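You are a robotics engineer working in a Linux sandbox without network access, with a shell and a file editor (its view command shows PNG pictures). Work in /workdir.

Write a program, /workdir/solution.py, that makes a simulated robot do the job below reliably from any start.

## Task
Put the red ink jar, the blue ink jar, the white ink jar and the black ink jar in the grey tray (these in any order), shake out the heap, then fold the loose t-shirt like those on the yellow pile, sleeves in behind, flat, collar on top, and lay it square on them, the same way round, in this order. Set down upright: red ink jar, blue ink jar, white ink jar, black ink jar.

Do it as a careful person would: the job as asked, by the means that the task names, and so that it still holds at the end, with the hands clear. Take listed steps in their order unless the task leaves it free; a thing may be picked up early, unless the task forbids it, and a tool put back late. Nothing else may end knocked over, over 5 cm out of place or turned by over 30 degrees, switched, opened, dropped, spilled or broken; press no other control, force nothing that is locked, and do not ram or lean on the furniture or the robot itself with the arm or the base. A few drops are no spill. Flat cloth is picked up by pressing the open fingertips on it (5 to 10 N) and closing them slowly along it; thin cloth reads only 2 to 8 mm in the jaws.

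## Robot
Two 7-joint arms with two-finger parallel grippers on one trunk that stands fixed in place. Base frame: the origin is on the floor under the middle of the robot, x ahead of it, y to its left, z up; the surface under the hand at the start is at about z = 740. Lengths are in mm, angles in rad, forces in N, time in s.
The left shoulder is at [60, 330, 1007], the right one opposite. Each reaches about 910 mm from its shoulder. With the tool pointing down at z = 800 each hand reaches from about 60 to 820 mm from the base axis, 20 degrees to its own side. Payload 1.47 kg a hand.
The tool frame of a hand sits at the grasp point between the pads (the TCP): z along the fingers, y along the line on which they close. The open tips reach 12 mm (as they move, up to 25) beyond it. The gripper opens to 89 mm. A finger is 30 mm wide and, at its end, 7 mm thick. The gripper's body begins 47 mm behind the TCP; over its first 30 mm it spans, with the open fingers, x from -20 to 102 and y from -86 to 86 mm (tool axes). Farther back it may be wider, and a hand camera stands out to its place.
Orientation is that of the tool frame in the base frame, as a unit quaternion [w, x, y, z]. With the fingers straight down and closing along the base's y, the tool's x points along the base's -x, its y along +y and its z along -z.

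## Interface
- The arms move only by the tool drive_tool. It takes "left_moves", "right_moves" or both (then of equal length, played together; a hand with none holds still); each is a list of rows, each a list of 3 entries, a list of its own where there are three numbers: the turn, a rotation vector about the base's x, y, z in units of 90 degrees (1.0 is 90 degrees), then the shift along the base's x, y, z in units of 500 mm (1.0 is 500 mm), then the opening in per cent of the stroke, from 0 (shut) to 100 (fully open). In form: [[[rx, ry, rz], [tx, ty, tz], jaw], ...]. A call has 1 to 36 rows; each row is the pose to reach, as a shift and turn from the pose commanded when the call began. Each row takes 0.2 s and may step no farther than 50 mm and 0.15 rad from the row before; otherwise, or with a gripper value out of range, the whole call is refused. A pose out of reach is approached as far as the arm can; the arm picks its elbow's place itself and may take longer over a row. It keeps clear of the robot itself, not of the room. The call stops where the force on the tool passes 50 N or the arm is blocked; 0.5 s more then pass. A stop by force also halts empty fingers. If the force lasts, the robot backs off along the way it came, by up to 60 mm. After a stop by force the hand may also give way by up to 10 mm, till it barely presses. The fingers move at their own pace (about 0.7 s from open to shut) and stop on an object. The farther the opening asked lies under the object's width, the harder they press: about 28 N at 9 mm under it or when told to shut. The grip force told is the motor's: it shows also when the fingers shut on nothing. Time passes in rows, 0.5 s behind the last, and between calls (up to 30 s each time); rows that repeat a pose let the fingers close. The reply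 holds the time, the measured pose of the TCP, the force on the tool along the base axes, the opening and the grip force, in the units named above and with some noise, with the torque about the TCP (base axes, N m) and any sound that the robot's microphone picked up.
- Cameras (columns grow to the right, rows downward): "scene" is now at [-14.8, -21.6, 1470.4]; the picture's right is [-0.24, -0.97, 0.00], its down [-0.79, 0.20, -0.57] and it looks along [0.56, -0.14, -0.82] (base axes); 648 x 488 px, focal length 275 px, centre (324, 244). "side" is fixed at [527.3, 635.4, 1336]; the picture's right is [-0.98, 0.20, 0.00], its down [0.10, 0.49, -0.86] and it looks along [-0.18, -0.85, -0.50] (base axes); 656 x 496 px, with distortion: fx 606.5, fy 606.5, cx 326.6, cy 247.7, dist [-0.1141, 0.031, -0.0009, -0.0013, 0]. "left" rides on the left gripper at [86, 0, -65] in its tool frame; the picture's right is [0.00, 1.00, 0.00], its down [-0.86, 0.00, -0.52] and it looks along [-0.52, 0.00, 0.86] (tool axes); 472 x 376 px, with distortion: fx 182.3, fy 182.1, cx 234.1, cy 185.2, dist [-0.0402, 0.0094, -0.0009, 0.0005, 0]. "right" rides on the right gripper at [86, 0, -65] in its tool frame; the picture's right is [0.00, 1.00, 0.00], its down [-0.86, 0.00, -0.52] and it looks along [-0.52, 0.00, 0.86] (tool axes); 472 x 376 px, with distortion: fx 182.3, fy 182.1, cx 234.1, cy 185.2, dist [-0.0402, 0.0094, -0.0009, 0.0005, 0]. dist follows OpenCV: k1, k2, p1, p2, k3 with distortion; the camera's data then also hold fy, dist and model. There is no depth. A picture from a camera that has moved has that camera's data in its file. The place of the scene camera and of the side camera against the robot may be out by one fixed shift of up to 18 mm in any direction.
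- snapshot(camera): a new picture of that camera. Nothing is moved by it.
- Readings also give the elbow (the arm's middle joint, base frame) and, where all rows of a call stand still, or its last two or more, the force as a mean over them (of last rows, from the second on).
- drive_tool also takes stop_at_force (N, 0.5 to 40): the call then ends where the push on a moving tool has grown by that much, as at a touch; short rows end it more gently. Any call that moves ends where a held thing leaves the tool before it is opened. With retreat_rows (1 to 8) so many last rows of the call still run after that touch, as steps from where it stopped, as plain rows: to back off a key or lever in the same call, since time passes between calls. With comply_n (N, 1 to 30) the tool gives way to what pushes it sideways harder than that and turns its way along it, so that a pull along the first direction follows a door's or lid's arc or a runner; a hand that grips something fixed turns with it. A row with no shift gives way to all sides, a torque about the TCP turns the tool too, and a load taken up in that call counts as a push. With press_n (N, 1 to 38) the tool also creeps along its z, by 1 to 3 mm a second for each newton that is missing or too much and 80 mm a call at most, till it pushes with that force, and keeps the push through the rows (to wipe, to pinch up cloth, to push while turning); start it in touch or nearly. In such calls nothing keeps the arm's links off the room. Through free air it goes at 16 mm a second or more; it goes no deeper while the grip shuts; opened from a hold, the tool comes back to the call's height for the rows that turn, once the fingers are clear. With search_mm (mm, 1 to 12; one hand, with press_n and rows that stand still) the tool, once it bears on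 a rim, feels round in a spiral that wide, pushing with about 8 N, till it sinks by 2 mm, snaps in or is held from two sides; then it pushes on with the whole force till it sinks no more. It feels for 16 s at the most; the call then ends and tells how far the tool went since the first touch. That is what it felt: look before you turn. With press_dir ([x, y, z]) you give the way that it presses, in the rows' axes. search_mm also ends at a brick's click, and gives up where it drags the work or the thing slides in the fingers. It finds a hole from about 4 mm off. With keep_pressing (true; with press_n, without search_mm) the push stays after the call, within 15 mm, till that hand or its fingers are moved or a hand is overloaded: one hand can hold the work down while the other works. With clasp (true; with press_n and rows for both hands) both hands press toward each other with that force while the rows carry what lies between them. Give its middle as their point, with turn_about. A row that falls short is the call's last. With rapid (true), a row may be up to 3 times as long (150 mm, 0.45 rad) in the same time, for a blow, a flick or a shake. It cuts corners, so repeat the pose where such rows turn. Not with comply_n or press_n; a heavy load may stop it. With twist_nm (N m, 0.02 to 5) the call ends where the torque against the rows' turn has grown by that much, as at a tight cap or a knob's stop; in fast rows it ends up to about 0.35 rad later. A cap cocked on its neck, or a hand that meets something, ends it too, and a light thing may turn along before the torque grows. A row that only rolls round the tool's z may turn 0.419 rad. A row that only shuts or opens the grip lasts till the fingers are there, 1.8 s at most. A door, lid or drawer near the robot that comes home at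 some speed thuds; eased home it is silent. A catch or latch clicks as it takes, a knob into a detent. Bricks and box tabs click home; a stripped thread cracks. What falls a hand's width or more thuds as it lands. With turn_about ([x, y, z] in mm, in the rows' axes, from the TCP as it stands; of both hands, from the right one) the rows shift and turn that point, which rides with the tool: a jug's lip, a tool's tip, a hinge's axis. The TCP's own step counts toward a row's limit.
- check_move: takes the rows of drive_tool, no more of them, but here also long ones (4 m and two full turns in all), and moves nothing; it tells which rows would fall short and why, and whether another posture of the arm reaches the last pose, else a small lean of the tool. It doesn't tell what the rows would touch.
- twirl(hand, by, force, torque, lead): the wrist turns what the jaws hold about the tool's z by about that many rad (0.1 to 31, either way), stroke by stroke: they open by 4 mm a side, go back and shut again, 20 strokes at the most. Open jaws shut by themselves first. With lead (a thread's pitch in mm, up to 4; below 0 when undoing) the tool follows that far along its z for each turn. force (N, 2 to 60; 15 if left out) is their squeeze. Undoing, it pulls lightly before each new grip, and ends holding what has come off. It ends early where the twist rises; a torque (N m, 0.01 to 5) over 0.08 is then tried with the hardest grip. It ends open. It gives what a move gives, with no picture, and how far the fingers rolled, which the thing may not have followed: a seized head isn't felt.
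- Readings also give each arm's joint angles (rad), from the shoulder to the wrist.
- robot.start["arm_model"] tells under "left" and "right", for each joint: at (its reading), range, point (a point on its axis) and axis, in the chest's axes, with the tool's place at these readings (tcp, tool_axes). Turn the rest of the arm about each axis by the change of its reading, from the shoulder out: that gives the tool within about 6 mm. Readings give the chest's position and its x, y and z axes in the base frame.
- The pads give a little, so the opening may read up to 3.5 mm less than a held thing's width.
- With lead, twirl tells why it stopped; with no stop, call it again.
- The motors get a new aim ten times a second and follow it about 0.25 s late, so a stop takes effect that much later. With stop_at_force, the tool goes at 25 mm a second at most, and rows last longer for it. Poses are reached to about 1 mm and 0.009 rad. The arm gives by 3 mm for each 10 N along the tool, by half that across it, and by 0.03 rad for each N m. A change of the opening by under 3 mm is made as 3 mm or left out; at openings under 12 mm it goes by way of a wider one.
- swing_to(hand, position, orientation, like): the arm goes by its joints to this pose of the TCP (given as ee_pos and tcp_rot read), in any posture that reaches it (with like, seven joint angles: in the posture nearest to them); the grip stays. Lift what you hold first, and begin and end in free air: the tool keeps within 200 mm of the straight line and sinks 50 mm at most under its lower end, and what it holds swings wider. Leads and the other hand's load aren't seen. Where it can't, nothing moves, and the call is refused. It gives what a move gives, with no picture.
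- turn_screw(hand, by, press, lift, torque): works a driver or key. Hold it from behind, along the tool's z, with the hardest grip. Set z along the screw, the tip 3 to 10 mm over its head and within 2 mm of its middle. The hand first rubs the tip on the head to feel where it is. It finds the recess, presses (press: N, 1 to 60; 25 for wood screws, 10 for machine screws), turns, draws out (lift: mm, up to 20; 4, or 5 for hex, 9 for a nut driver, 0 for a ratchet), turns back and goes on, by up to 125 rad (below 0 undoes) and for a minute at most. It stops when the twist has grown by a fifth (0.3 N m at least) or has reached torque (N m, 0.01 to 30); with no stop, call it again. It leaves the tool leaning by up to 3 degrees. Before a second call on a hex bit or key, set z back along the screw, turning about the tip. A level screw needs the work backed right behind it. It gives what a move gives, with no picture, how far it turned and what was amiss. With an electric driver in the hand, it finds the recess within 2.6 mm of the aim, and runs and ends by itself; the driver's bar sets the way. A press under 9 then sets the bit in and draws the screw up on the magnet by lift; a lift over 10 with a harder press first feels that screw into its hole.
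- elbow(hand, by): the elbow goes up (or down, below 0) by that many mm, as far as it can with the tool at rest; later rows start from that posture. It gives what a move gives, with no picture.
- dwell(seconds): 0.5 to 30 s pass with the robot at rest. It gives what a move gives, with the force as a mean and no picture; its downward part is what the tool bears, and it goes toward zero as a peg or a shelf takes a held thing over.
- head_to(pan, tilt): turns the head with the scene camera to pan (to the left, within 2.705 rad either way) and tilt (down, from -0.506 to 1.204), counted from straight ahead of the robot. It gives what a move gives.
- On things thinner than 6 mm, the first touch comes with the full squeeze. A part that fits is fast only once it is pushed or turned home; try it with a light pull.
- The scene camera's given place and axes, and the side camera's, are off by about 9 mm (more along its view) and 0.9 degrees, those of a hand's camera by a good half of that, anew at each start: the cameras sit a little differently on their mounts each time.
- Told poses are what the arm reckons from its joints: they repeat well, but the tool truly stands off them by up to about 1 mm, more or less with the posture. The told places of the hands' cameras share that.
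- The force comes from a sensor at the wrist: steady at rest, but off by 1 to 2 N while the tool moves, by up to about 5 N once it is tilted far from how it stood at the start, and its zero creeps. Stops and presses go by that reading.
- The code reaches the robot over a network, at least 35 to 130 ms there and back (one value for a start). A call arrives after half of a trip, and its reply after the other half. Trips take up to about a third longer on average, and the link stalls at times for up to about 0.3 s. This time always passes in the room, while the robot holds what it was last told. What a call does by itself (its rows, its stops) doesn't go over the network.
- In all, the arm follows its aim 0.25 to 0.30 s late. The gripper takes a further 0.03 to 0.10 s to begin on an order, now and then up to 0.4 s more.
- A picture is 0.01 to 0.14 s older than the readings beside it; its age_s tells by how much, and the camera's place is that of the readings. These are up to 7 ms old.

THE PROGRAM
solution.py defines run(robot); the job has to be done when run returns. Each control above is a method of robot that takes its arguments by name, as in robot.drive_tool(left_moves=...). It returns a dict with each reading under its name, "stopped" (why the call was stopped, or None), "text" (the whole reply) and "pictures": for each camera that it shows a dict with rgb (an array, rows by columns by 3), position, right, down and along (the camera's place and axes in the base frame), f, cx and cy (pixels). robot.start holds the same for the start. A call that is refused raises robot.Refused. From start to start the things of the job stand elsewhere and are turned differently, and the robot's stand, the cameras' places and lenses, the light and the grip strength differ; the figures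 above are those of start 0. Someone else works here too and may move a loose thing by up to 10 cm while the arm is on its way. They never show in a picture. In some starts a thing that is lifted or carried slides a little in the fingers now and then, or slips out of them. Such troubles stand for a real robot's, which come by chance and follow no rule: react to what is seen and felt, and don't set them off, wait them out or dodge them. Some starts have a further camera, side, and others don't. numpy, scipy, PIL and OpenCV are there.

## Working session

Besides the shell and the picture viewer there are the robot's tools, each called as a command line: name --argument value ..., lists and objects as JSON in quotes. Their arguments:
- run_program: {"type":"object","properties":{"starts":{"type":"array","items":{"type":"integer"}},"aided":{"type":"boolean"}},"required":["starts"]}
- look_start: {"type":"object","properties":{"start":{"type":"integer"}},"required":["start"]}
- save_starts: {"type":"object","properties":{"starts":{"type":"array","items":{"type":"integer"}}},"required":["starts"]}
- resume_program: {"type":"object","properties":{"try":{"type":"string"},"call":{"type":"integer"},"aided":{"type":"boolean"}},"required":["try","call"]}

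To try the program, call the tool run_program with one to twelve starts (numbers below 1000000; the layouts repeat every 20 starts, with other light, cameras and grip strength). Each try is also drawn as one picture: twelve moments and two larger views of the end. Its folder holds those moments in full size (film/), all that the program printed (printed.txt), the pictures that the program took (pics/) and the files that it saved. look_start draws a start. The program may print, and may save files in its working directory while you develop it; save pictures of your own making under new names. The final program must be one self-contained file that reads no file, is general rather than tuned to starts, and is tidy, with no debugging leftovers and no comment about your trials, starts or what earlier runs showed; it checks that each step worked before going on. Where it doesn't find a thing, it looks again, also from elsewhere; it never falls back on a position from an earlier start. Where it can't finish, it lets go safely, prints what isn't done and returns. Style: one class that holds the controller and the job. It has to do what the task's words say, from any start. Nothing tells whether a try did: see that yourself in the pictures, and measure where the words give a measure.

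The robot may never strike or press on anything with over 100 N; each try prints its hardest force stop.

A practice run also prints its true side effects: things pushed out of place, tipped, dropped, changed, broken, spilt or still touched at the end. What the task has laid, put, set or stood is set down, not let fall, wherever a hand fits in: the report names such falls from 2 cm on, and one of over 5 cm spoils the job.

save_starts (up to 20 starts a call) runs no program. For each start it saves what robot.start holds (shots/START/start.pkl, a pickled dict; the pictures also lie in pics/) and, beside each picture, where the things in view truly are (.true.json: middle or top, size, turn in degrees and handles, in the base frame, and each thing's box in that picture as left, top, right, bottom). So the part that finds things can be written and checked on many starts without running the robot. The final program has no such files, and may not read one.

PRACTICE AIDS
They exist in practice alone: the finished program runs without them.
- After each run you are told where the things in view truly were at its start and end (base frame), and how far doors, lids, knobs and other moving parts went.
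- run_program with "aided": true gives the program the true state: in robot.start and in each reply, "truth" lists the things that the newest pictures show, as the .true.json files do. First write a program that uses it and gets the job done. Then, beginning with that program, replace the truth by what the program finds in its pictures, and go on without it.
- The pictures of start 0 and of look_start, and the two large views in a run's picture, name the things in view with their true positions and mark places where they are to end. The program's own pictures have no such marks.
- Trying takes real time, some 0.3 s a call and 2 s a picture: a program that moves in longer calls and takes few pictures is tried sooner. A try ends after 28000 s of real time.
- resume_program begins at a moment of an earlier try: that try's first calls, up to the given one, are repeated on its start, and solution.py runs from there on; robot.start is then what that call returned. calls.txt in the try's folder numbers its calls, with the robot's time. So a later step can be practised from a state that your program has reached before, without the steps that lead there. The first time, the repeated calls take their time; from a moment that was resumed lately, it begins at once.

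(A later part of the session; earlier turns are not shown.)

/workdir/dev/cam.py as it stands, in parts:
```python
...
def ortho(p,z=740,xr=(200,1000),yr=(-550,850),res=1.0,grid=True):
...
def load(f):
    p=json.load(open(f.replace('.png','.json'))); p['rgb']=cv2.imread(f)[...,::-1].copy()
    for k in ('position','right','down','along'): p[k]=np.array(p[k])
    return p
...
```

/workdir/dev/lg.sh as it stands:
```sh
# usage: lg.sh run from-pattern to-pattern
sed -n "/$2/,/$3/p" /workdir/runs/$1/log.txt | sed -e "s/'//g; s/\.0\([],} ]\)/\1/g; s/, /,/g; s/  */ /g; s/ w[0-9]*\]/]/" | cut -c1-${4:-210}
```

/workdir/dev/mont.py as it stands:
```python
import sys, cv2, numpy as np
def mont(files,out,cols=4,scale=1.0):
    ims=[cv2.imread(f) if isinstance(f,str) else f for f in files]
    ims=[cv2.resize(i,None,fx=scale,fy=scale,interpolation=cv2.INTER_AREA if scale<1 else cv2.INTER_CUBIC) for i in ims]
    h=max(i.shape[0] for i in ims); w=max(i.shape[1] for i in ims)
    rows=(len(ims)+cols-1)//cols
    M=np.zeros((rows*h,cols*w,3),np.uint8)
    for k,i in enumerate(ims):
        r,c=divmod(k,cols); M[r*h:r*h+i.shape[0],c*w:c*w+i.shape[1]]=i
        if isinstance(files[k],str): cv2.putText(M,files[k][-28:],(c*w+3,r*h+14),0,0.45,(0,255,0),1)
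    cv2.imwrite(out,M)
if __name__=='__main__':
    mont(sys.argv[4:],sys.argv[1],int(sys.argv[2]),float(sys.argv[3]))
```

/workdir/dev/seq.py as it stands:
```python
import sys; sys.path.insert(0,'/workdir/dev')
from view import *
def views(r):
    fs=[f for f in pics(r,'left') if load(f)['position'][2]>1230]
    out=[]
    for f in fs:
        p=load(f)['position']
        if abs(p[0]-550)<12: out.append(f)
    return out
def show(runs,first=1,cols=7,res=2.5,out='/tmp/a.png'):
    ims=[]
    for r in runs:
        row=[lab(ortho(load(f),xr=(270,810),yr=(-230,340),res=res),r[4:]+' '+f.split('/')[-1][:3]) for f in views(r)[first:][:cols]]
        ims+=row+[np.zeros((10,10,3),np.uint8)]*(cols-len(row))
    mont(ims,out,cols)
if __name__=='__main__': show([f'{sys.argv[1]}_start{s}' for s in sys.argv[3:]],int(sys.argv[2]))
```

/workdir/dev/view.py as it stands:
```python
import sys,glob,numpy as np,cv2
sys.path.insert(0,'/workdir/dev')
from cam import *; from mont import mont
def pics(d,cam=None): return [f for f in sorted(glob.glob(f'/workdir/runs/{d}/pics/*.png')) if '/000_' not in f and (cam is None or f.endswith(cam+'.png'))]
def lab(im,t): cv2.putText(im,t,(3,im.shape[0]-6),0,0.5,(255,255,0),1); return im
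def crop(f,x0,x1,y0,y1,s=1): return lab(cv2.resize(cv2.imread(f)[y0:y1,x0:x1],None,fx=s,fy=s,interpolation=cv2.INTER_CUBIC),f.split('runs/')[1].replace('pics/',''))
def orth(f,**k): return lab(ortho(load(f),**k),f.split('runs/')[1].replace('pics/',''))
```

View /tmp/b.png

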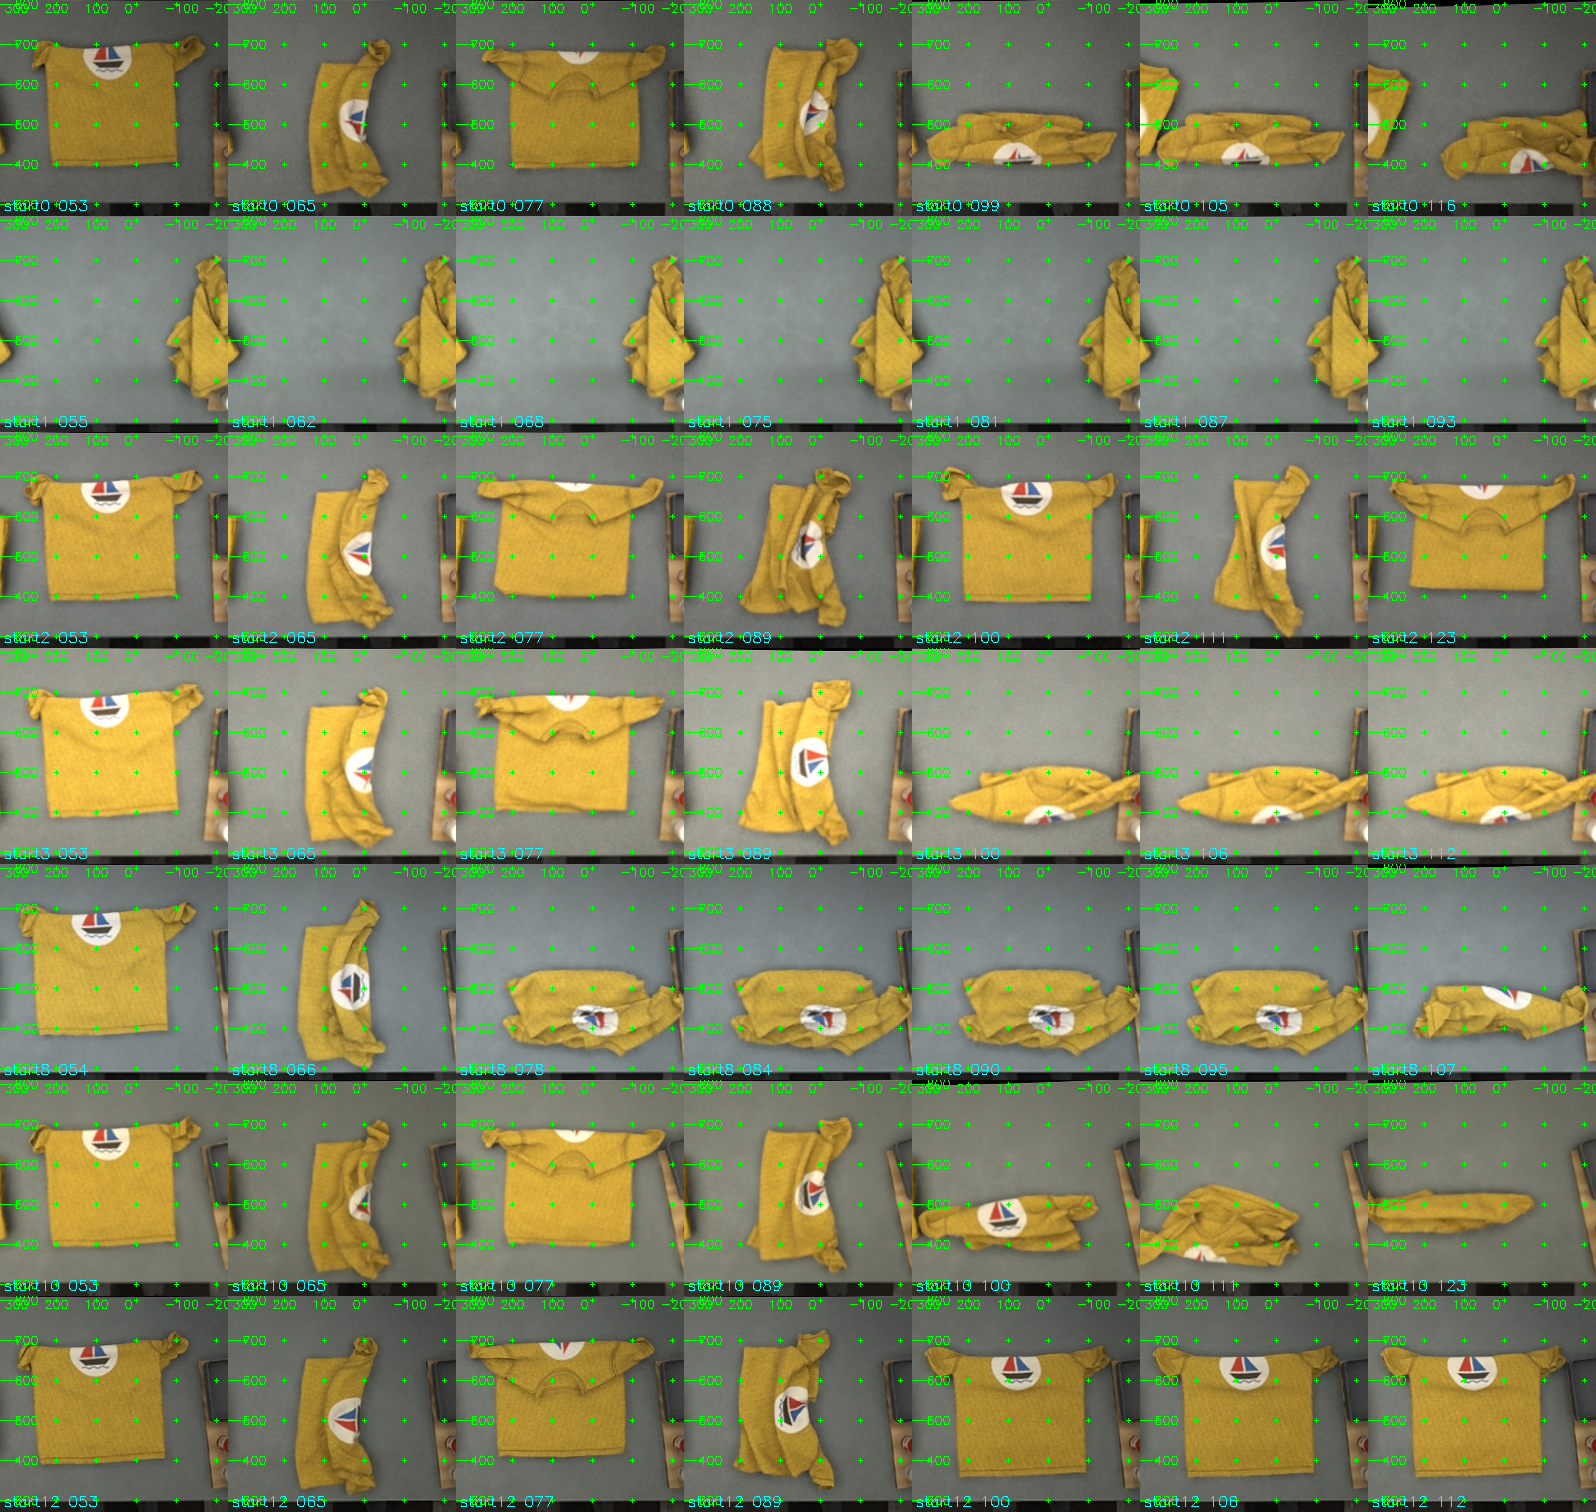

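View /tmp/a.png

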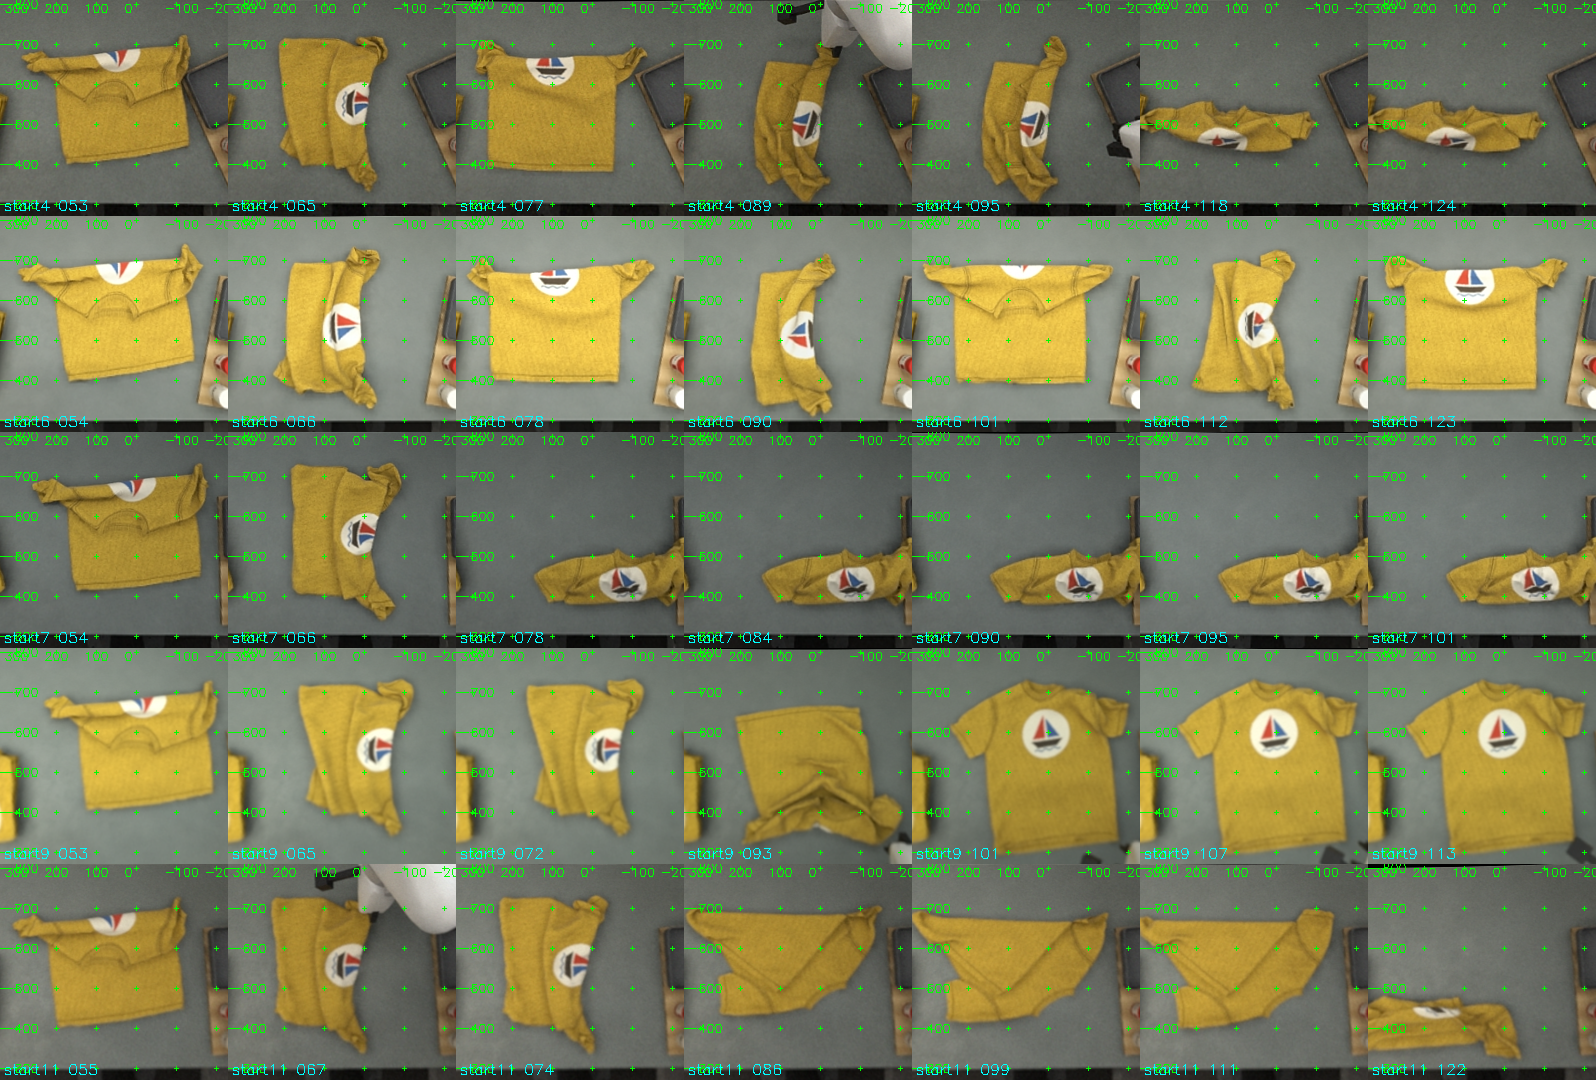

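```bash
cd /workdir; for s in 0 4 6 7 9 11; do grep -h "sails\|  hem " runs/010_start$s/log.txt | head -3 | cut -c1-120; done; echo; sh dev/lg.sh 010_start1 lane "  hem None.*xx" 200 | head -14; echo;  sh dev/lg.sh 010_start0 lane xx 190 | grep -v "let_go\|hem\|sails" | sed -n 5,42p
```

```text
[40.7 w74]   hem None {'area': 27382.5, 'centre': [540.1, 90.3]} {'centre': [539.0, 93.0, 772.0], 'corners': [[438.0, 14
[51.4 w265]   sails [(0, 0, False)]
[61.9 w396]   hem [[392.0, 204.0], [406.0, -101.0]] {'area': 95604.8, 'centre': [546.0, 55.7]} {'centre': [591.0, 58.0, 
[39.2 w69]   hem None {'area': 27605.2, 'centre': [531.0, 79.1]} {'centre': [533.0, 75.0, 772.0], 'corners': [[434.0, 11
[50.1 w277]   sails [(0, 0, False)]
[61.0 w424]   hem [[402.0, 176.0], [450.0, -125.0]] {'area': 85024.1, 'centre': [551.6, 48.5]} {'centre': [595.0, 55.0, 
[40.6 w74]   hem None {'area': 27600.8, 'centre': [530.0, 78.8]} {'centre': [533.0, 75.0, 772.0], 'corners': [[434.0, 11
[52.0 w273]   sails [(0, 0, False)]
[62.3 w408]   hem [[400.0, 162.0], [450.0, -140.0]] {'area': 88112.2, 'centre': [555.1, 35.4]} {'centre': [597.0, 42.0, 
[40.9 w74]   hem None {'area': 27646.9, 'centre': [531.5, 78.4]} {'centre': [533.0, 75.0, 772.0], 'corners': [[434.0, 11
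[51.8 w275]   sails [(0, 0, False)]
[62.0 w400]   hem [[412.0, 146.0], [450.0, -155.0]] {'area': 84414.4, 'centre': [555.7, 13.2]} {'centre': [598.0, 19.0, 
[39.7 w79]   hem None {'area': 27493.9, 'centre': [479.7, 30.6]} {'centre': [483.0, 25.0, 772.0], 'corners': [[384.0, 69
[50.4 w306]   sails [(0, 0, False)]
[61.1 w471]   hem [[410.0, 118.0], [454.0, -191.0]] {'area': 82737.0, 'centre': [553.3, -20.6]} {'centre': [597.0, -17.0
[44.3 w77]   hem None {'area': 27447.8, 'centre': [529.9, 79.3]} {'centre': [533.0, 75.0, 772.0], 'corners': [[434.0, 11
[57.1 w332]   sails [(0, 0, False)]
[67.8 w487]   hem [[406.0, 189.0], [451.0, -117.0]] {'area': 83782.1, 'centre': [552.4, 53.8]} {'centre': [597.0, 59.0, 

[41.7] lane 21.281197656189477
[46.1] hem None {area: 27055.1,centre: [539.2,90.4]} {centre: [539,93,772],corners: [[438,144,744],[587,-24,748],[638,49,742],[468,193,744]],top_z: 851,own_corners: [[460,89,741],[532,97,741],[588,-5,
[48.1] pinch<take_edge ok | L [476,174,781,211,0,0] F[0.6,0.1,0.4] o45.3 g0.1 | R [582,-5,779,211,-1,0] F[0,-0.7,-1.8] o45.3 g0 
[50.5] pinch<take_edge ok | L [488,154,771,211,0,0] F[-0.2,-0.7,5.1] o6.5 g4.5 | R [571,14,768,211,0,0] F[-0.1,0.1,1.1] o3.7 g28 
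[52.4] stretch_by_ends<spread_by_ends ok | L [520,131,1045,180,0,0] F[0.2,-0.1,0.5] o5.9 g3.6 | R [520,-90,1045,180,0,0] F[-0.1,-0.1,0.1] o3.7 g27.5 
[57.6] stretch_by_ends<spread_by_ends SHORT | L [520,248,1045,180,0,0] F[0.1,-0.2,0.4] o0 g21.9 want [520,281,1045,180,0,0] | R [520,-207,1044,180,0,0] F[0,-0.1,-0.1] o3.7 g27.9 want [520,-239,1044,18
[57.6] sails [(71,34,False)]
[62.4] spread_by_ends<shake_out ok | L [675,224,775,180,0,0] F[0.3,-0.2,0.3] o0 g21.8 | R [675,-181,774,180,0,0] F[-0.3,-0.3,2.1] o3.7 g28 
[64.7] let_go<spread_by_ends ok | L [675,240,840,180,0,0] F[0.4,0,0.4] o30.1 g0.1 | R [674,-196,839,180,0,0] F[-0.2,0,0.2] o29.4 g0.1 
[68.8] hem [[410,-279],[706,-195]] {area: 39349.1,centre: [508.8,-183.6]} {centre: [503,-164,770],corners: [[375,-133,784],[432,-239,812],[706,-205,752],[686,-152,748]],top_z: 820,own_corners: [[461,-
[72] pinch<take_edge SHORT | L [655,-175,880,194,28,8] F[0,-0.3,0.2] o35.6 g0 want [680,-202,782,196,31,9] | R [424,-275,834,196,0,0] F[-0.3,0,0.2] o35.6 g0 want [424,-275,778,196,0,0] time_s: 72 left
[73.8] let_go<pinch SHORT | L [653,-174,902,194,28,7] F[0.3,-0.2,0.2] o29.4 g0.1 want [655,-175,946,194,28,8] | R [424,-275,901,196,0,0] F[-0.3,-0.1,0.3] o29.4 g0 want [424,-275,899,196,0,0] time_s: 7
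[77.8] hem [[412,-280],[706,-196]] {area: 39448.1,centre: [508.8,-183.7]} {centre: [503,-164,770],corners: [[375,-133,784],[432,-239,812],[706,-205,752],[686,-152,748]],top_z: 820,own_corners: [[461,-
[80.4] pinch<take_edge SHORT | L [655,-175,880,194,28,8] F[-0.2,-0.5,-0.2] o35.6 g0 want [680,-204,782,196,31,9] | R [425,-277,833,196,0,0] F[-0.1,0.1,0.3] o34.4 g0 want [425,-276,778,196,0,0] time_s:

[51.4] stretch_by_ends<spread_by_ends SHORT | L [520,249,1044,180,0,0] F[0.2,-3.6,-0.4] o4 g27.9 want [520,303,1044,180,0,0] | R [519,-162,1044,180,0,0] F[-0.4,3.7,-0.4] o4 g28.1 want [520,-
[55.5] spread_by_ends<shake_out ok | L [675,224,775,180,0,0] F[0,-0.3,0.7] o4 g28 | R [675,-138,774,180,0,0] F[0,-0.1,0.1] o3.6 g28.1 
[64.5] pinch<take_edge ok | L [644,243,781,186,0,0] F[0.2,0.1,0.1] o45.4 g0 | R [687,-157,781,186,0,0] F[-0.1,0,-0.2] o44.6 g0.1 
[66.8] pinch<take_edge ok | L [646,220,769,186,0,0] F[-0.3,0,3.5] o6.8 g12.2 | R [684,-134,769,186,0,0] F[-0.4,0,2.6] o3.2 g27.5 
[69.2] stretch_by_ends<spread_by_ends ok | L [521,221,1045,180,0,0] F[0.1,-0.2,-0.4] o6.8 g11.8 | R [521,-136,1044,180,0,0] F[-0.2,0.2,-0.5] o3.2 g27.6 
[71.5] stretch_by_ends<spread_by_ends SHORT | L [522,250,1045,179,0,0] F[0,-3.8,-0.3] o6.8 g12.6 want [520,303,1044,180,0,0] | R [520,-164,1044,180,0,0] F[0.3,4,-0.4] o3.2 g27.9 want [520,-2
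[74.9] change_hands<spread_by_ends ok | L [369,-40,773,270,0,0] F[-0.6,-0.2,0.4] o6.5 g11.1 | R [682,-43,773,270,0,0] F[0.6,-0.2,0.7] o3.2 g28 
[84.1] pinch<take_edge ok | L [695,-35,785,84,-3,-28] F[-0.8,1.1,-0.4] o37.4 g0 | R [327,-9,781,84,0,0] F[-0.1,0,0] o37.1 g0.1 
[85.9] pinch<take_edge ok | L [677,-33,773,84,-3,-28] F[0,0.5,2.7] o3.2 g28 | R [346,-10,768,84,0,0] F[-0.6,-0.1,1] o3.6 g28.1 
[89] stretch_by_ends<spread_by_ends ok | L [519,211,1044,180,0,0] F[0.1,-0.3,-0.5] o2.9 g27.7 | R [520,-125,1044,180,0,0] F[-0.1,0.1,-0.5] o3.6 g27.7 
[92.6] stretch_by_ends<spread_by_ends SHORT | L [519,273,1045,180,0,0] F[0.2,-3.5,-0.6] o3.2 g28.1 want [520,303,1044,180,0,0] | R [520,-187,1044,180,0,0] F[0.1,3.6,-0.6] o3.6 g27.8 want [52
[96.6] spread_by_ends<shake_out ok | L [674,250,774,180,0,0] F[-0.6,-0.5,1.1] o3.2 g27.9 | R [675,-163,774,180,0,0] F[-0.1,0.4,0.2] o3.6 g28.2 
[103.2] pinch<take_edge ok | L [660,263,783,184,0,0] F[0.5,0.2,1.7] o44.6 g0.3 | R [686,-164,787,183,0,0] F[0.4,1.2,2.8] o44.3 g0.3 
[105] pinch<take_edge ok | L [661,238,771,183,0,0] F[-0.3,0.8,4.8] o4.3 g27.9 | R [683,-145,769,183,0,0] F[-0.2,-0.4,2.5] o4 g28.4 
[107.4] stretch_by_ends<spread_by_ends ok | L [520,235,1044,180,0,0] F[0,-0.4,-0.5] o4.3 g28.2 | R [520,-148,1044,180,0,0] F[-0.2,0.2,-0.5] o4 g27.9 
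[109.8] stretch_by_ends<spread_by_ends SHORT | L [520,266,1043,180,0,0] F[0.1,-3.9,-0.5] o4.3 g27.9 want [520,303,1044,180,0,0] | R [520,-180,1045,180,0,0] F[-0.1,3.6,-0.5] o4 g28 want [520,
[112.9] change_hands<spread_by_ends ok | L [370,-40,773,270,0,0] F[0.2,0.6,3.2] o4 g28.7 | R [679,-44,771,270,0,0] F[-0.2,-0.4,-0.5] o3.6 g28.1 
[117] look_from<look_at_shirt SHORT | L [448,24,1115,200,9,0] F[0.9,0.3,-0.3] o88.9 g0.2 want [478,43,1189,180,11,0] | R [494,-200,964,201,0,-1] F[0.3,0,-0.1] o29.5 g0 want [430,-250,999,180
[121.8] pinch<take_edge ok | L [697,-53,782,85,-2,-32] F[-0.9,1.2,-0.2] o36.7 g0 | R [341,-35,781,86,0,0] F[-0.4,-0.2,0.1] o37.1 g0.1 
[123.6] pinch<take_edge ok | L [679,-51,771,85,-3,-32] F[-0.2,0.3,3] o3.6 g28.1 | R [360,-35,771,86,0,0] F[-2,-0.4,7.3] o4.3 g28.6 
[126.6] stretch_by_ends<spread_by_ends ok | L [518,203,1044,180,0,0] F[0.1,-0.5,-0.6] o3.2 g28.2 | R [520,-117,1045,180,0,0] F[-0.4,-0.3,-0.2] o4 g27.6 
[130.3] stretch_by_ends<spread_by_ends SHORT | L [520,267,1044,180,0,0] F[0.2,-3.7,-0.6] o3.6 g28 want [520,303,1044,180,0,0] | R [520,-183,1045,180,0,0] F[-0.2,3.3,-0.3] o4.3 g28.1 want [52
[131.5] spread_by_ends<shake_out SHORT | L [456,264,1084,180,1,0] F[-0.8,-3.3,1.1] o3.2 g27.8 want [675,243,774,180,0,0] | R [458,-176,1080,180,1,1] F[-1.2,2.8,1.2] o4 g27.7 want [675,-157,7
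[134.5] look_from<look_at_shirt SHORT | L [461,228,1104,180,3,0] F[-0.1,-3.8,-1.3] o88.9 g0 want [478,43,1189,180,11,0] | R [449,-188,1064,182,1,-2] F[-1.7,1,-0.4] o29.9 g0 want [430,-250,99
[138.2] pinch<take_edge SHORT | L [446,295,802,184,-1,0] F[0.2,-1.4,0.9] o45.7 g0.1 want [444,284,780,183,0,0] | R [468,-150,803,183,-1,0] F[-0.1,0,-1.5] o44.6 g0 want [468,-154,780,183,0,0]
[141.9] look_from<look_at_shirt SHORT | L [466,146,1051,181,7,-1] F[-2,-4.8,1.9] o88.9 g0 want [478,43,1189,180,11,0] | R [447,-198,942,183,0,-1] F[-1.4,1.7,0.6] o29.5 g0.1 want [430,-250,99
[145.4] pinch<take_edge ok | L [632,438,780,166,0,0] F[1.6,-1.1,4.1] o47.2 g0.9 | R [471,-153,779,165,0,0] F[-0.2,-0.5,-0.2] o44.6 g0 
[147.7] pinch<take_edge ok | L [625,417,766,166,0,0] F[0.9,0.7,3.2] o31.3 g18.8 | R [477,-131,768,165,0,0] F[-0.5,0,2.9] o4 g27.9 
[149] stretch_by_ends<spread_by_ends SHORT | L [585,386,931,172,0,0] F[0.2,-0.4,-0.3] o31.3 g18.7 want [520,324,1044,180,0,0] | R [493,-174,935,170,0,0] F[-0.1,-0.3,-0.1] o4 g27.8 want [520,
[150.7] stretch_by_ends<spread_by_ends ok | L [584,365,931,172,0,0] F[-0.3,-0.3,-0.4] o31.3 g18.5 | R [494,-153,934,171,0,0] F[0,-0.1,0] o4 g28 
[152] spread_by_ends<shake_out SHORT | L [509,338,1005,174,1,0] F[-0.9,-2.4,0.8] o31.3 g18.3 want [675,278,774,180,0,0] | R [452,-171,1004,174,1,0] F[-2,2.5,1.4] o4 g28 want [675,-191,774,18
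[155.3] look_from<look_at_shirt SHORT | L [509,299,1034,174,3,1] F[1.9,-9.2,4.4] o68.8 g0.2 want [478,43,1189,180,11,0] | R [446,-185,1000,176,1,-2] F[0.6,-1.3,-0.8] o29.9 g0 want [430,-250,
[157.3] look_from<look_at_shirt SHORT | L [475,57,1184,182,10,0] F[0.3,0.5,-0.2] o88.9 g0 want [478,43,1189,180,11,0] time_s: 157.3 left_ee_pos: [475.3,56.8,1184.1] left_tcp_rot: [0.004,0.99
[158.7] pinch<take_edge SHORT | L [472,64,1165,182,10,-1] F[0.8,1.3,-0.1] o60.1 g0 want [411,142,780,186,0,0] | R [448,-186,992,176,1,-2] F[0.2,-0.5,-0.5] o39.2 g0 want [451,-262,780,186,0,0
[162.2] look_from<look_at_shirt SHORT | L [472,60,1211,182,10,0] F[0,0.1,-0.2] o88.9 g0.1 want [478,43,1189,180,11,0] | R [446,-184,1034,177,1,-3] F[0.2,-0.3,0] o30.2 g0.1 want [430,-250,999
[164.5] pinch<take_edge SHORT | L [453,65,1102,181,7,0] F[-3.7,-2.3,-5.1] o45.4 g0.1 want [412,143,780,186,0,0] | R [447,-206,994,180,1,-3] F[-1.6,-0.2,2.3] o45.7 g0 want [454,-261,780,186,0
[168] look_from<look_at_shirt SHORT | L [459,67,1151,182,8,0] F[-0.1,-0.1,0] o88.9 g0 want [478,43,1189,180,11,0] | R [449,-203,1049,180,1,-4] F[0.1,-0.4,-0.2] o29.5 g0.1 want [430,-250,999,
[171.1] pinch<take_edge SHORT | L [413,143,821,186,0,0] F[0.3,-0.7,0.8] o44.6 g0.1 want [412,143,780,186,0,0] | R [457,-255,824,186,-1,0] F[0.4,-1.1,0.5] o44.6 g0.2 want [457,-259,780,186,0,
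```

```bash
cd /workdir; for s in 0 3 4 9 10 11; do echo "== $s"; grep SHORT runs/010_start$s/log.txt | grep -v "touch<\|stretch_by_ends<" | head -3 | sed -e "s/\.0\([],} ]\)/\1/g; s/, /,/g; s/  */ /g; s/ w[0-9]*\]/]/; s/F\[[^]]*\] //g; s/left_ee_pos.*left_joint/ left_joint/" | cut -c1-330; done; ls runs/010_start3/film; python - <<'E'
import sys,glob; sys.path.insert(0,'dev')
from mont import mont
mont(sorted(glob.glob('runs/010_start3/film/*'))[4:12],'/tmp/a.png',4,0.6)
E
```

```text
== 0
[117] look_from<look_at_shirt SHORT | L [448,24,1115,200,9,0] o88.9 g0.2 want [478,43,1189,180,11,0] | R [494,-200,964,201,0,-1] o29.5 g0 want [430,-250,999,180,0,0] stopped in row 6 (right hand): the arm was blocked (forearm on something outside); the commanded pose is now the measured one 
[131.5] spread_by_ends<shake_out SHORT | L [456,264,1084,180,1,0] o3.2 g27.8 want [675,243,774,180,0,0] | R [458,-176,1080,180,1,1] o4 g27.7 want [675,-157,774,180,0,0] stopped in row 3 (right hand): the arm was blocked (forearm on something outside); the commanded pose is now the measured one 
[133.3] let_go<spread_by_ends SHORT | L [456,279,1081,180,1,0] o30.2 g0.1 want [455,279,1149,180,1,0] | R [456,-181,1079,181,1,-1] o29.9 g0 want [458,-191,1146,180,1,1] stopped in row 3 (right hand): the arm was blocked (forearm on something outside); the commanded pose is now the measured one 
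== 3
[122] look_from<look_at_shirt SHORT | L [441,26,1094,207,8,0] o88.8 g0.8 want [478,47,1189,180,11,0] | R [514,-176,961,209,1,-1] o30.4 g0 want [430,-250,999,180,0,0] stopped in row 6 (right hand): the arm was blocked; the commanded pose is now the measured one 
[136.6] spread_by_ends<shake_out SHORT | L [466,270,1073,180,0,0] o2.8 g27.6 want [675,249,774,180,0,0] | R [467,-177,1074,180,1,1] o2.8 g27.5 want [675,-156,774,180,0,0] stopped in row 3 (right hand): the arm was blocked (forearm on something outside); the commanded pose is now the measured one 
[137.7] let_go<spread_by_ends SHORT | L [467,285,1071,180,0,0] o30 g0.1 want [466,286,1138,180,0,0] | R [467,-181,1073,181,1,-1] o30 g0.1 want [467,-192,1140,180,1,1] stopped in row 3 (right hand): the arm was blocked (forearm on something outside); the commanded pose is now the measured one 
== 4
[115.4] look_from<look_at_shirt SHORT | L [345,2,859,270,0,0] o29.7 g0 want [478,85,1189,180,11,0] | R [704,-2,838,270,1,0] o30 g0 want [430,-250,999,180,0,0] time_s: 115.4  left_joint angles: [-1.574,-0.058,2.428,2.325,0.061,0.778,2.384] left_elbow: [95,274,129
[122.1] pinch<take_edge SHORT | L [532,66,1115,157,8,-2] o71.9 g0.1 want [693,10,782,87,0,-8] | R [577,8,857,209,0,0] o32.7 g0 want [320,29,781,87,0,0] time_s: 122.1  left_joint angles: [-1.707,-0.195,2.11,1.52,0.152,1.379,0.003] left_elbow: [116,253.1,128
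[125.4] look_from<look_at_shirt SHORT | L [507,73,1185,168,10,-1] o88.8 g0 want [478,85,1189,180,11,0] | R [511,-94,963,197,2,0] o30 g0 want [430,-250,999,180,0,0] stopped in row 4 (right hand): the arm was blocked (forearm on something outside); the commanded pose is now the measured one 
== 9
[82.7] pinch<take_edge SHORT | L [723,-81,800,87,0,-33] o36.8 g0 want [718,-83,784,86,-2,-32] | R [356,-74,782,86,-1,0] o37.6 g0 want [356,-73,781,86,0,0] time_s: 82.7  left_joint angles: [0.286,1.353,0.489,0.564,0.065,1.049,-1.306] left_elbow: [336.8,223,10
[84.2] let_go<pinch SHORT | L [717,-81,851,87,-1,-32] o30 g0 want [723,-81,865,87,0,-33] | R [356,-74,848,86,0,0] o29.6 g0.1 want [356,-74,847,86,-1,0] time_s: 84.2  left_joint angles: [0.288,1.276,0.487,0.555,0.065,1.143,-1.255] left_elbow: [334.9,222.9,1
[100.7] spread_by_ends<shake_out SHORT | L [410,240,1112,180,1,0] o4 g8.5 want [675,218,774,180,0,0] | R [409,-214,1110,180,1,0] o6.4 g6.8 want [675,-195,775,180,0,0] stopped in row 4 (right hand): the arm was blocked (forearm on something outside); the commanded pose is now the measured one 
== 10
[116] look_from<look_at_shirt SHORT | L [450,29,1120,198,9,1] o88.7 g0 want [478,48,1189,180,11,0] | R [490,-200,968,200,1,-1] o30.1 g0.1 want [430,-250,999,180,0,0] stopped in row 6 (right hand): the arm was blocked (forearm on something outside); the commanded pose is now the measured one 
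[128.5] spread_by_ends<shake_out SHORT | L [452,272,1086,180,1,0] o3.2 g25.2 want [675,248,775,180,0,0] | R [452,-174,1083,180,0,0] o2.9 g26.4 want [675,-152,774,180,0,0] stopped in row 3 (right hand): the arm was blocked (forearm on something outside); the commanded pose is now the measured one 
[130.9] let_go<spread_by_ends SHORT | L [454,283,1088,180,1,0] o30.1 g0 want [452,287,1151,180,1,0] | R [452,-176,1084,182,0,-1] o30.1 g0.1 want [452,-189,1148,180,0,0] stopped in row 3 (right hand): the arm was blocked (forearm on something outside); the commanded pose is now the measured one 
== 11
[82.5] let_go<change_hands SHORT | L [345,5,839,270,-1,0] o30.5 g0.1 want [345,4,838,270,0,0] | R [704,2,805,270,0,0] o30 g0 want [705,4,838,270,0,0] time_s: 82.5  left_joint angles: [-0.098,0.14,0.949,2.347,-0.162,0.728,2.543] left_elbow: [134.9,294.1,1293.1
[83.8] look_from<look_at_shirt SHORT | L [344,5,859,270,-1,0] o30.5 g0 want [478,89,1189,180,11,0] | R [703,1,827,270,0,0] o30 g0 want [430,-250,999,180,0,0] time_s: 83.8  left_joint angles: [-0.117,0.066,0.97,2.33,-0.068,0.784,2.475] left_elbow: [113,293,1297]
[90.2] pinch<take_edge SHORT | L [547,70,1102,154,8,-3] o68.8 g0.1 want [710,26,784,93,0,-9] | R [584,2,849,211,0,0] o30 g0 want [347,5,782,93,0,0] time_s: 90.2  left_joint angles: [-0.072,0.173,0.646,1.518,-0.145,1.342,0.124] left_elbow: [154.1,304.9,1288
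00_0s.png
01_11s.png
02_30s.png
03_41s.png
04_60s.png
05_74s.png
06_95s.png
07_107s.png
08_129s.png
09_143s.png
10_169s.png
11_181s.png
```

View /tmp/a.png

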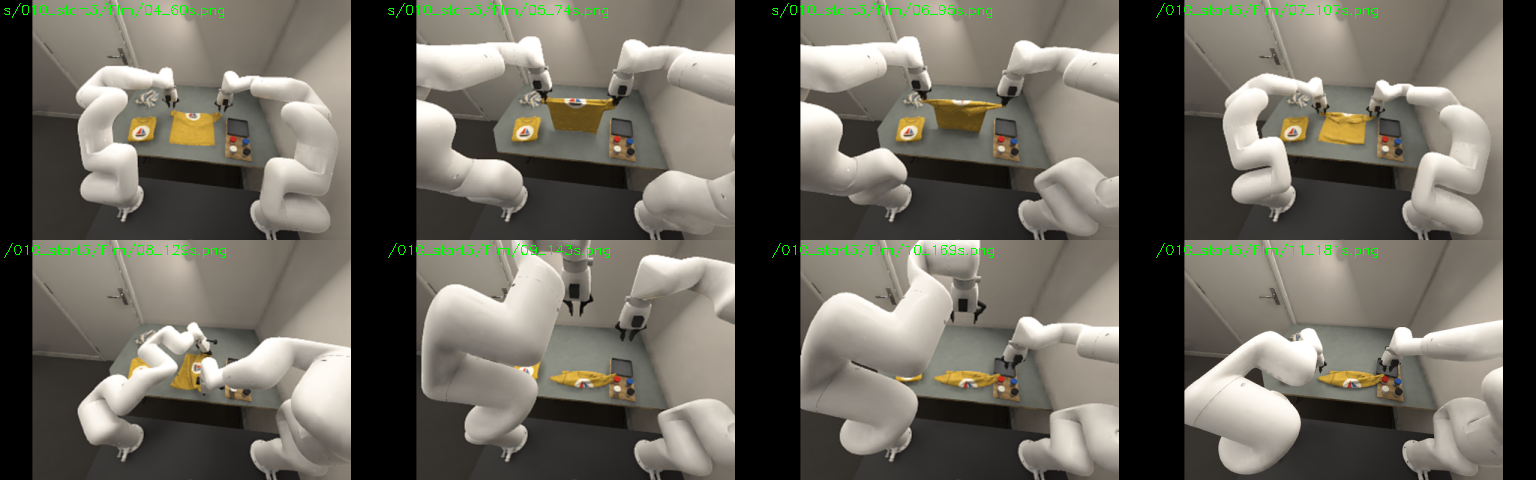

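```bash
cd /workdir; for s in 2 9; do sh dev/lg.sh 010_start$s "\] flat" laid 200 | grep -v "pinch<\|let_go<.* ok"; done; python - <<'E'
import sys; sys.path.insert(0,'dev')
from seq import *
ims=[]
for r in ('010_start2','010_start9'):
    v=views(r)[-5:]
    ims+=[lab(ortho(load(f),xr=(270,810),yr=(-230,340),res=1.9),r[4:]+' '+f.split('/')[-1][:3]) for f in v]
    sd=pics(r,'side')[-3:]; 
    ims+=[cv2.resize(cv2.imread(f),(300,227)) for f in pics(r,'scene')[-4:-1]]
    ims+=[lab(ortho(load(pics(r,'left')[-1]),z=795,xr=(300,690),yr=(220,600),res=1.35),'end'), cv2.resize(cv2.imread(pics(r,'right')[-1])[0:280,90:390],(300,280))]
mont(ims,'/tmp/a.png',5)
E
```

```text
[271.4] flat {half: 159.2,origin: [753.5,47.5],along: [-0.999,-0.046],length: 424.7} {centre: [528,36,745],corners: [[389,236,751],[407,-179,749],[763,-105,743],[749,203,754]],top_z: 765,own_corners: 
[271.4] ends [[155,18],[204,350]]
[278.6] fold_side<run ok | L [728,-2,775,183,22,1] F[-0.8,1.1,0.7] o2.5 g28.1 | R [405,39,776,182,1,-20] F[0,-0.3,0.9] o1.9 g28.1 
[284.6] side -1 True {half: 159.2,origin: [756.6,43.6],along: [-1,-0.022],length: 424.7} {centre: [529,58,747],corners: [[390,236,751],[351,-59,748],[766,-41,747],[750,202,753]],top_z: 781,own_corners
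[284.6] ends [[160,18],[196,352]]
[291.7] fold_side<run ok | L [729,89,776,181,22,1] F[-1.5,1.5,-0.3] o1.9 g27.9 | R [405,64,783,271,0,36] F[0.5,0.3,-0.5] o4 g23.4 
[297.6] strip [-81,-87,-91,-96,-98,-104,-103] [102,99,96,90,79,72,61]
[297.6] side 1 True {half: 91.5,spread: 25.4,origin: [751.7,57],along: [-0.994,-0.114],length: 427} {centre: [525,31,748],corners: [[342,85,760],[349,-66,747],[762,-38,747],[750,146,746]],top_z: 781,o
[306.2] fold_in_half<run ok | L [727,124,778,276,25,3] F[-0.7,1.2,1.4] o1.9 g20.8 | R [744,-13,778,96,24,2] F[-0.2,-0.8,1.2] o3.1 g27.4 
[312.8] half True {centre: [679.5,46.1],ahead: [0.994,0.11],width: 188.9,length: 206.6} {centre: [665,45,755],corners: [[566,128,755],[588,-58,754],[774,-38,742],[761,148,742]],top_z: 782,own_corners:
[320.1] lay_on_pile<run ok | L [661,118,1010,276,15,2] F[-0.4,0.6,-0.5] o7.8 g14.9 | R [678,-29,1011,96,14,2] F[-0.1,-0.2,-0.2] o6.5 g27.7 
[320.1] hang {centre: [684,47,910],corners: [[663,138,989],[684,-54,994],[736,-33,830],[727,139,850]],top_z: 1009,own_corners: [[670,69,796],[690,13,818],[685,6,892],[669,117,981]],lies_open: 0.1,neck
[320.1] run 179 179
[323.6] lay_on_pile<run ok | L [612,472,1010,267,15,-1] F[-0.5,-0.9,-0.3] o7.8 g15.7 | R [599,314,1012,87,37,25] F[-0.3,0.8,-1.6] o5.9 g27.9 
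[323.6] over {centre: [624,397,917],corners: [[569,329,806],[665,306,850],[664,478,849],[617,491,988]],top_z: 1015,own_corners: [[614,419,796],[625,377,822],[623,374,898],[620,470,980]],lies_open: 0.1
[326.8] lay_on_pile<run ok | L [434,482,813,267,20,-1] F[1.8,-0.2,6.5] o8.1 g15.8 | R [426,330,814,87,22,4] F[0.1,0.3,3.1] o5.9 g28.4 
[326.8] down {centre: [512,405,796],corners: [[440,501,792],[430,306,796],[610,309,794],[610,490,791]],top_z: 821,own_corners: [[611,431,791],[587,377,795],[524,370,804],[445,480,786]],lies_open: 0.26
[332.6] laid True {area: 39630.4,centre: [522.6,406.7],ahead: [1,0.003],width: 204.2,length: 205.7} {centre: [512,405,797],corners: [[425,497,797],[418,313,797],[611,310,793],[609,490,789]],top_z: 822
[169] flat {half: 156.8,origin: [759.2,14.5],along: [-0.999,-0.044],length: 424.9} {centre: [537,6,744],corners: [[426,237,753],[394,-179,746],[762,-144,746],[762,167,744]],top_z: 776,own_corners: [[7
[169] ends [[155,18],[180,342]]
[175.7] fold_side<run ok | L [733,-25,773,182,23,-24] F[0.2,-0.4,1.3] o2.9 g27.7 | R [417,-16,775,182,1,-20] F[0.7,0,1] o3.2 g28 
[181.7] side -1 True {half: 156.8,origin: [767.3,15.1],along: [-0.999,-0.042],length: 424.9} {centre: [536,29,746],corners: [[426,237,753],[352,-93,745],[765,-54,745],[761,169,743]],top_z: 771,own_cor
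[181.7] ends [[154,18],[236,322]]
[183.7] fold_side<run ok | L [478,561,1000,180,0,-1] F[1.1,-0.3,1.5] o36 g0 
[189.1] fold_side<run ok | R [438,163,835,182,-1,16] F[0.2,0,0.3] o2 g28.1 
[190.5] fold_side<run ok | L [734,153,917,182,22,1] F[1,0.9,0.1] o36 g0.1 
[195.8] fold_side<run ok | L [735,54,774,182,27,26] F[0.3,-0.2,-0.2] o1.6 g28.4 | R [446,-38,780,183,-1,20] F[0.1,0.2,1] o2 g28.4 
[201] strip [-70,-80,-89,-96,-99,-104,-109] [95,96,96,95,93,96,95]
[201] side 1 True {half: 95.3,spread: 40.5,origin: [764.6,25.6],along: [-0.996,-0.092],length: 424.9} {centre: [538,1,747],corners: [[355,90,744],[367,-118,755],[764,-58,744],[763,110,748]],top_z: 773
[208.9] fold_in_half<run ok | L [741,96,776,275,25,2] F[0.5,-0.5,1.2] o2 g28.1 | R [762,-46,778,95,25,2] F[0.3,-0.4,2.3] o3.6 g7.5 
[222.2] half True {centre: [693.9,17.4],ahead: [0.996,0.089],width: 197.7,length: 213.1} {centre: [679,15,754],corners: [[579,100,755],[599,-87,752],[796,-68,759],[766,119,742]],top_z: 786,own_corners
[230.8] lay_on_pile<run ok | L [675,93,1016,275,15,1] F[0.5,-0.4,-0.7] o5.6 g28.2 | R [689,-60,1016,95,15,1] F[0.2,0.1,-0.1] o6 g27.9 
[230.8] hang {centre: [697,17,910],corners: [[674,121,800],[685,-79,960],[753,-82,824],[738,117,851]],top_z: 1015,own_corners: [[695,86,793],[693,-8,810],[708,-1,856],[684,41,946]],lies_open: 0.11,nec
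[230.8] run 185 185
[233.6] lay_on_pile<run ok | L [542,461,1015,273,15,1] F[0.3,-0.8,-0.5] o5.6 g27.8 | R [545,299,1018,93,28,17] F[0.4,0.2,-0.2] o5.6 g28.1 
[233.6] over {centre: [559,384,913],corners: [[534,483,800],[559,281,996],[627,295,835],[590,489,877]],top_z: 1017,own_corners: [[559,451,793],[547,364,818],[559,370,861],[548,407,945]],lies_open: 0.1
[236.8] lay_on_pile<run ok | L [356,450,812,273,21,1] F[1.4,-0.4,5.7] o5.6 g28.2 | R [364,296,815,93,21,1] F[1.4,-0.7,6] o5.6 g28.1 
[236.8] down {centre: [448,377,794],corners: [[359,466,799],[373,271,797],[543,265,773],[546,484,777]],top_z: 818,own_corners: [[553,457,784],[522,358,802],[502,364,796],[421,401,794]],lies_open: 0.3,
[243.2] laid True {area: 43506,centre: [455.6,379.5],ahead: [0.996,0.093],width: 220.3,length: 207} {centre: [448,377,794],corners: [[345,463,793],[359,280,801],[544,266,773],[547,484,776]],top_z: 818
```

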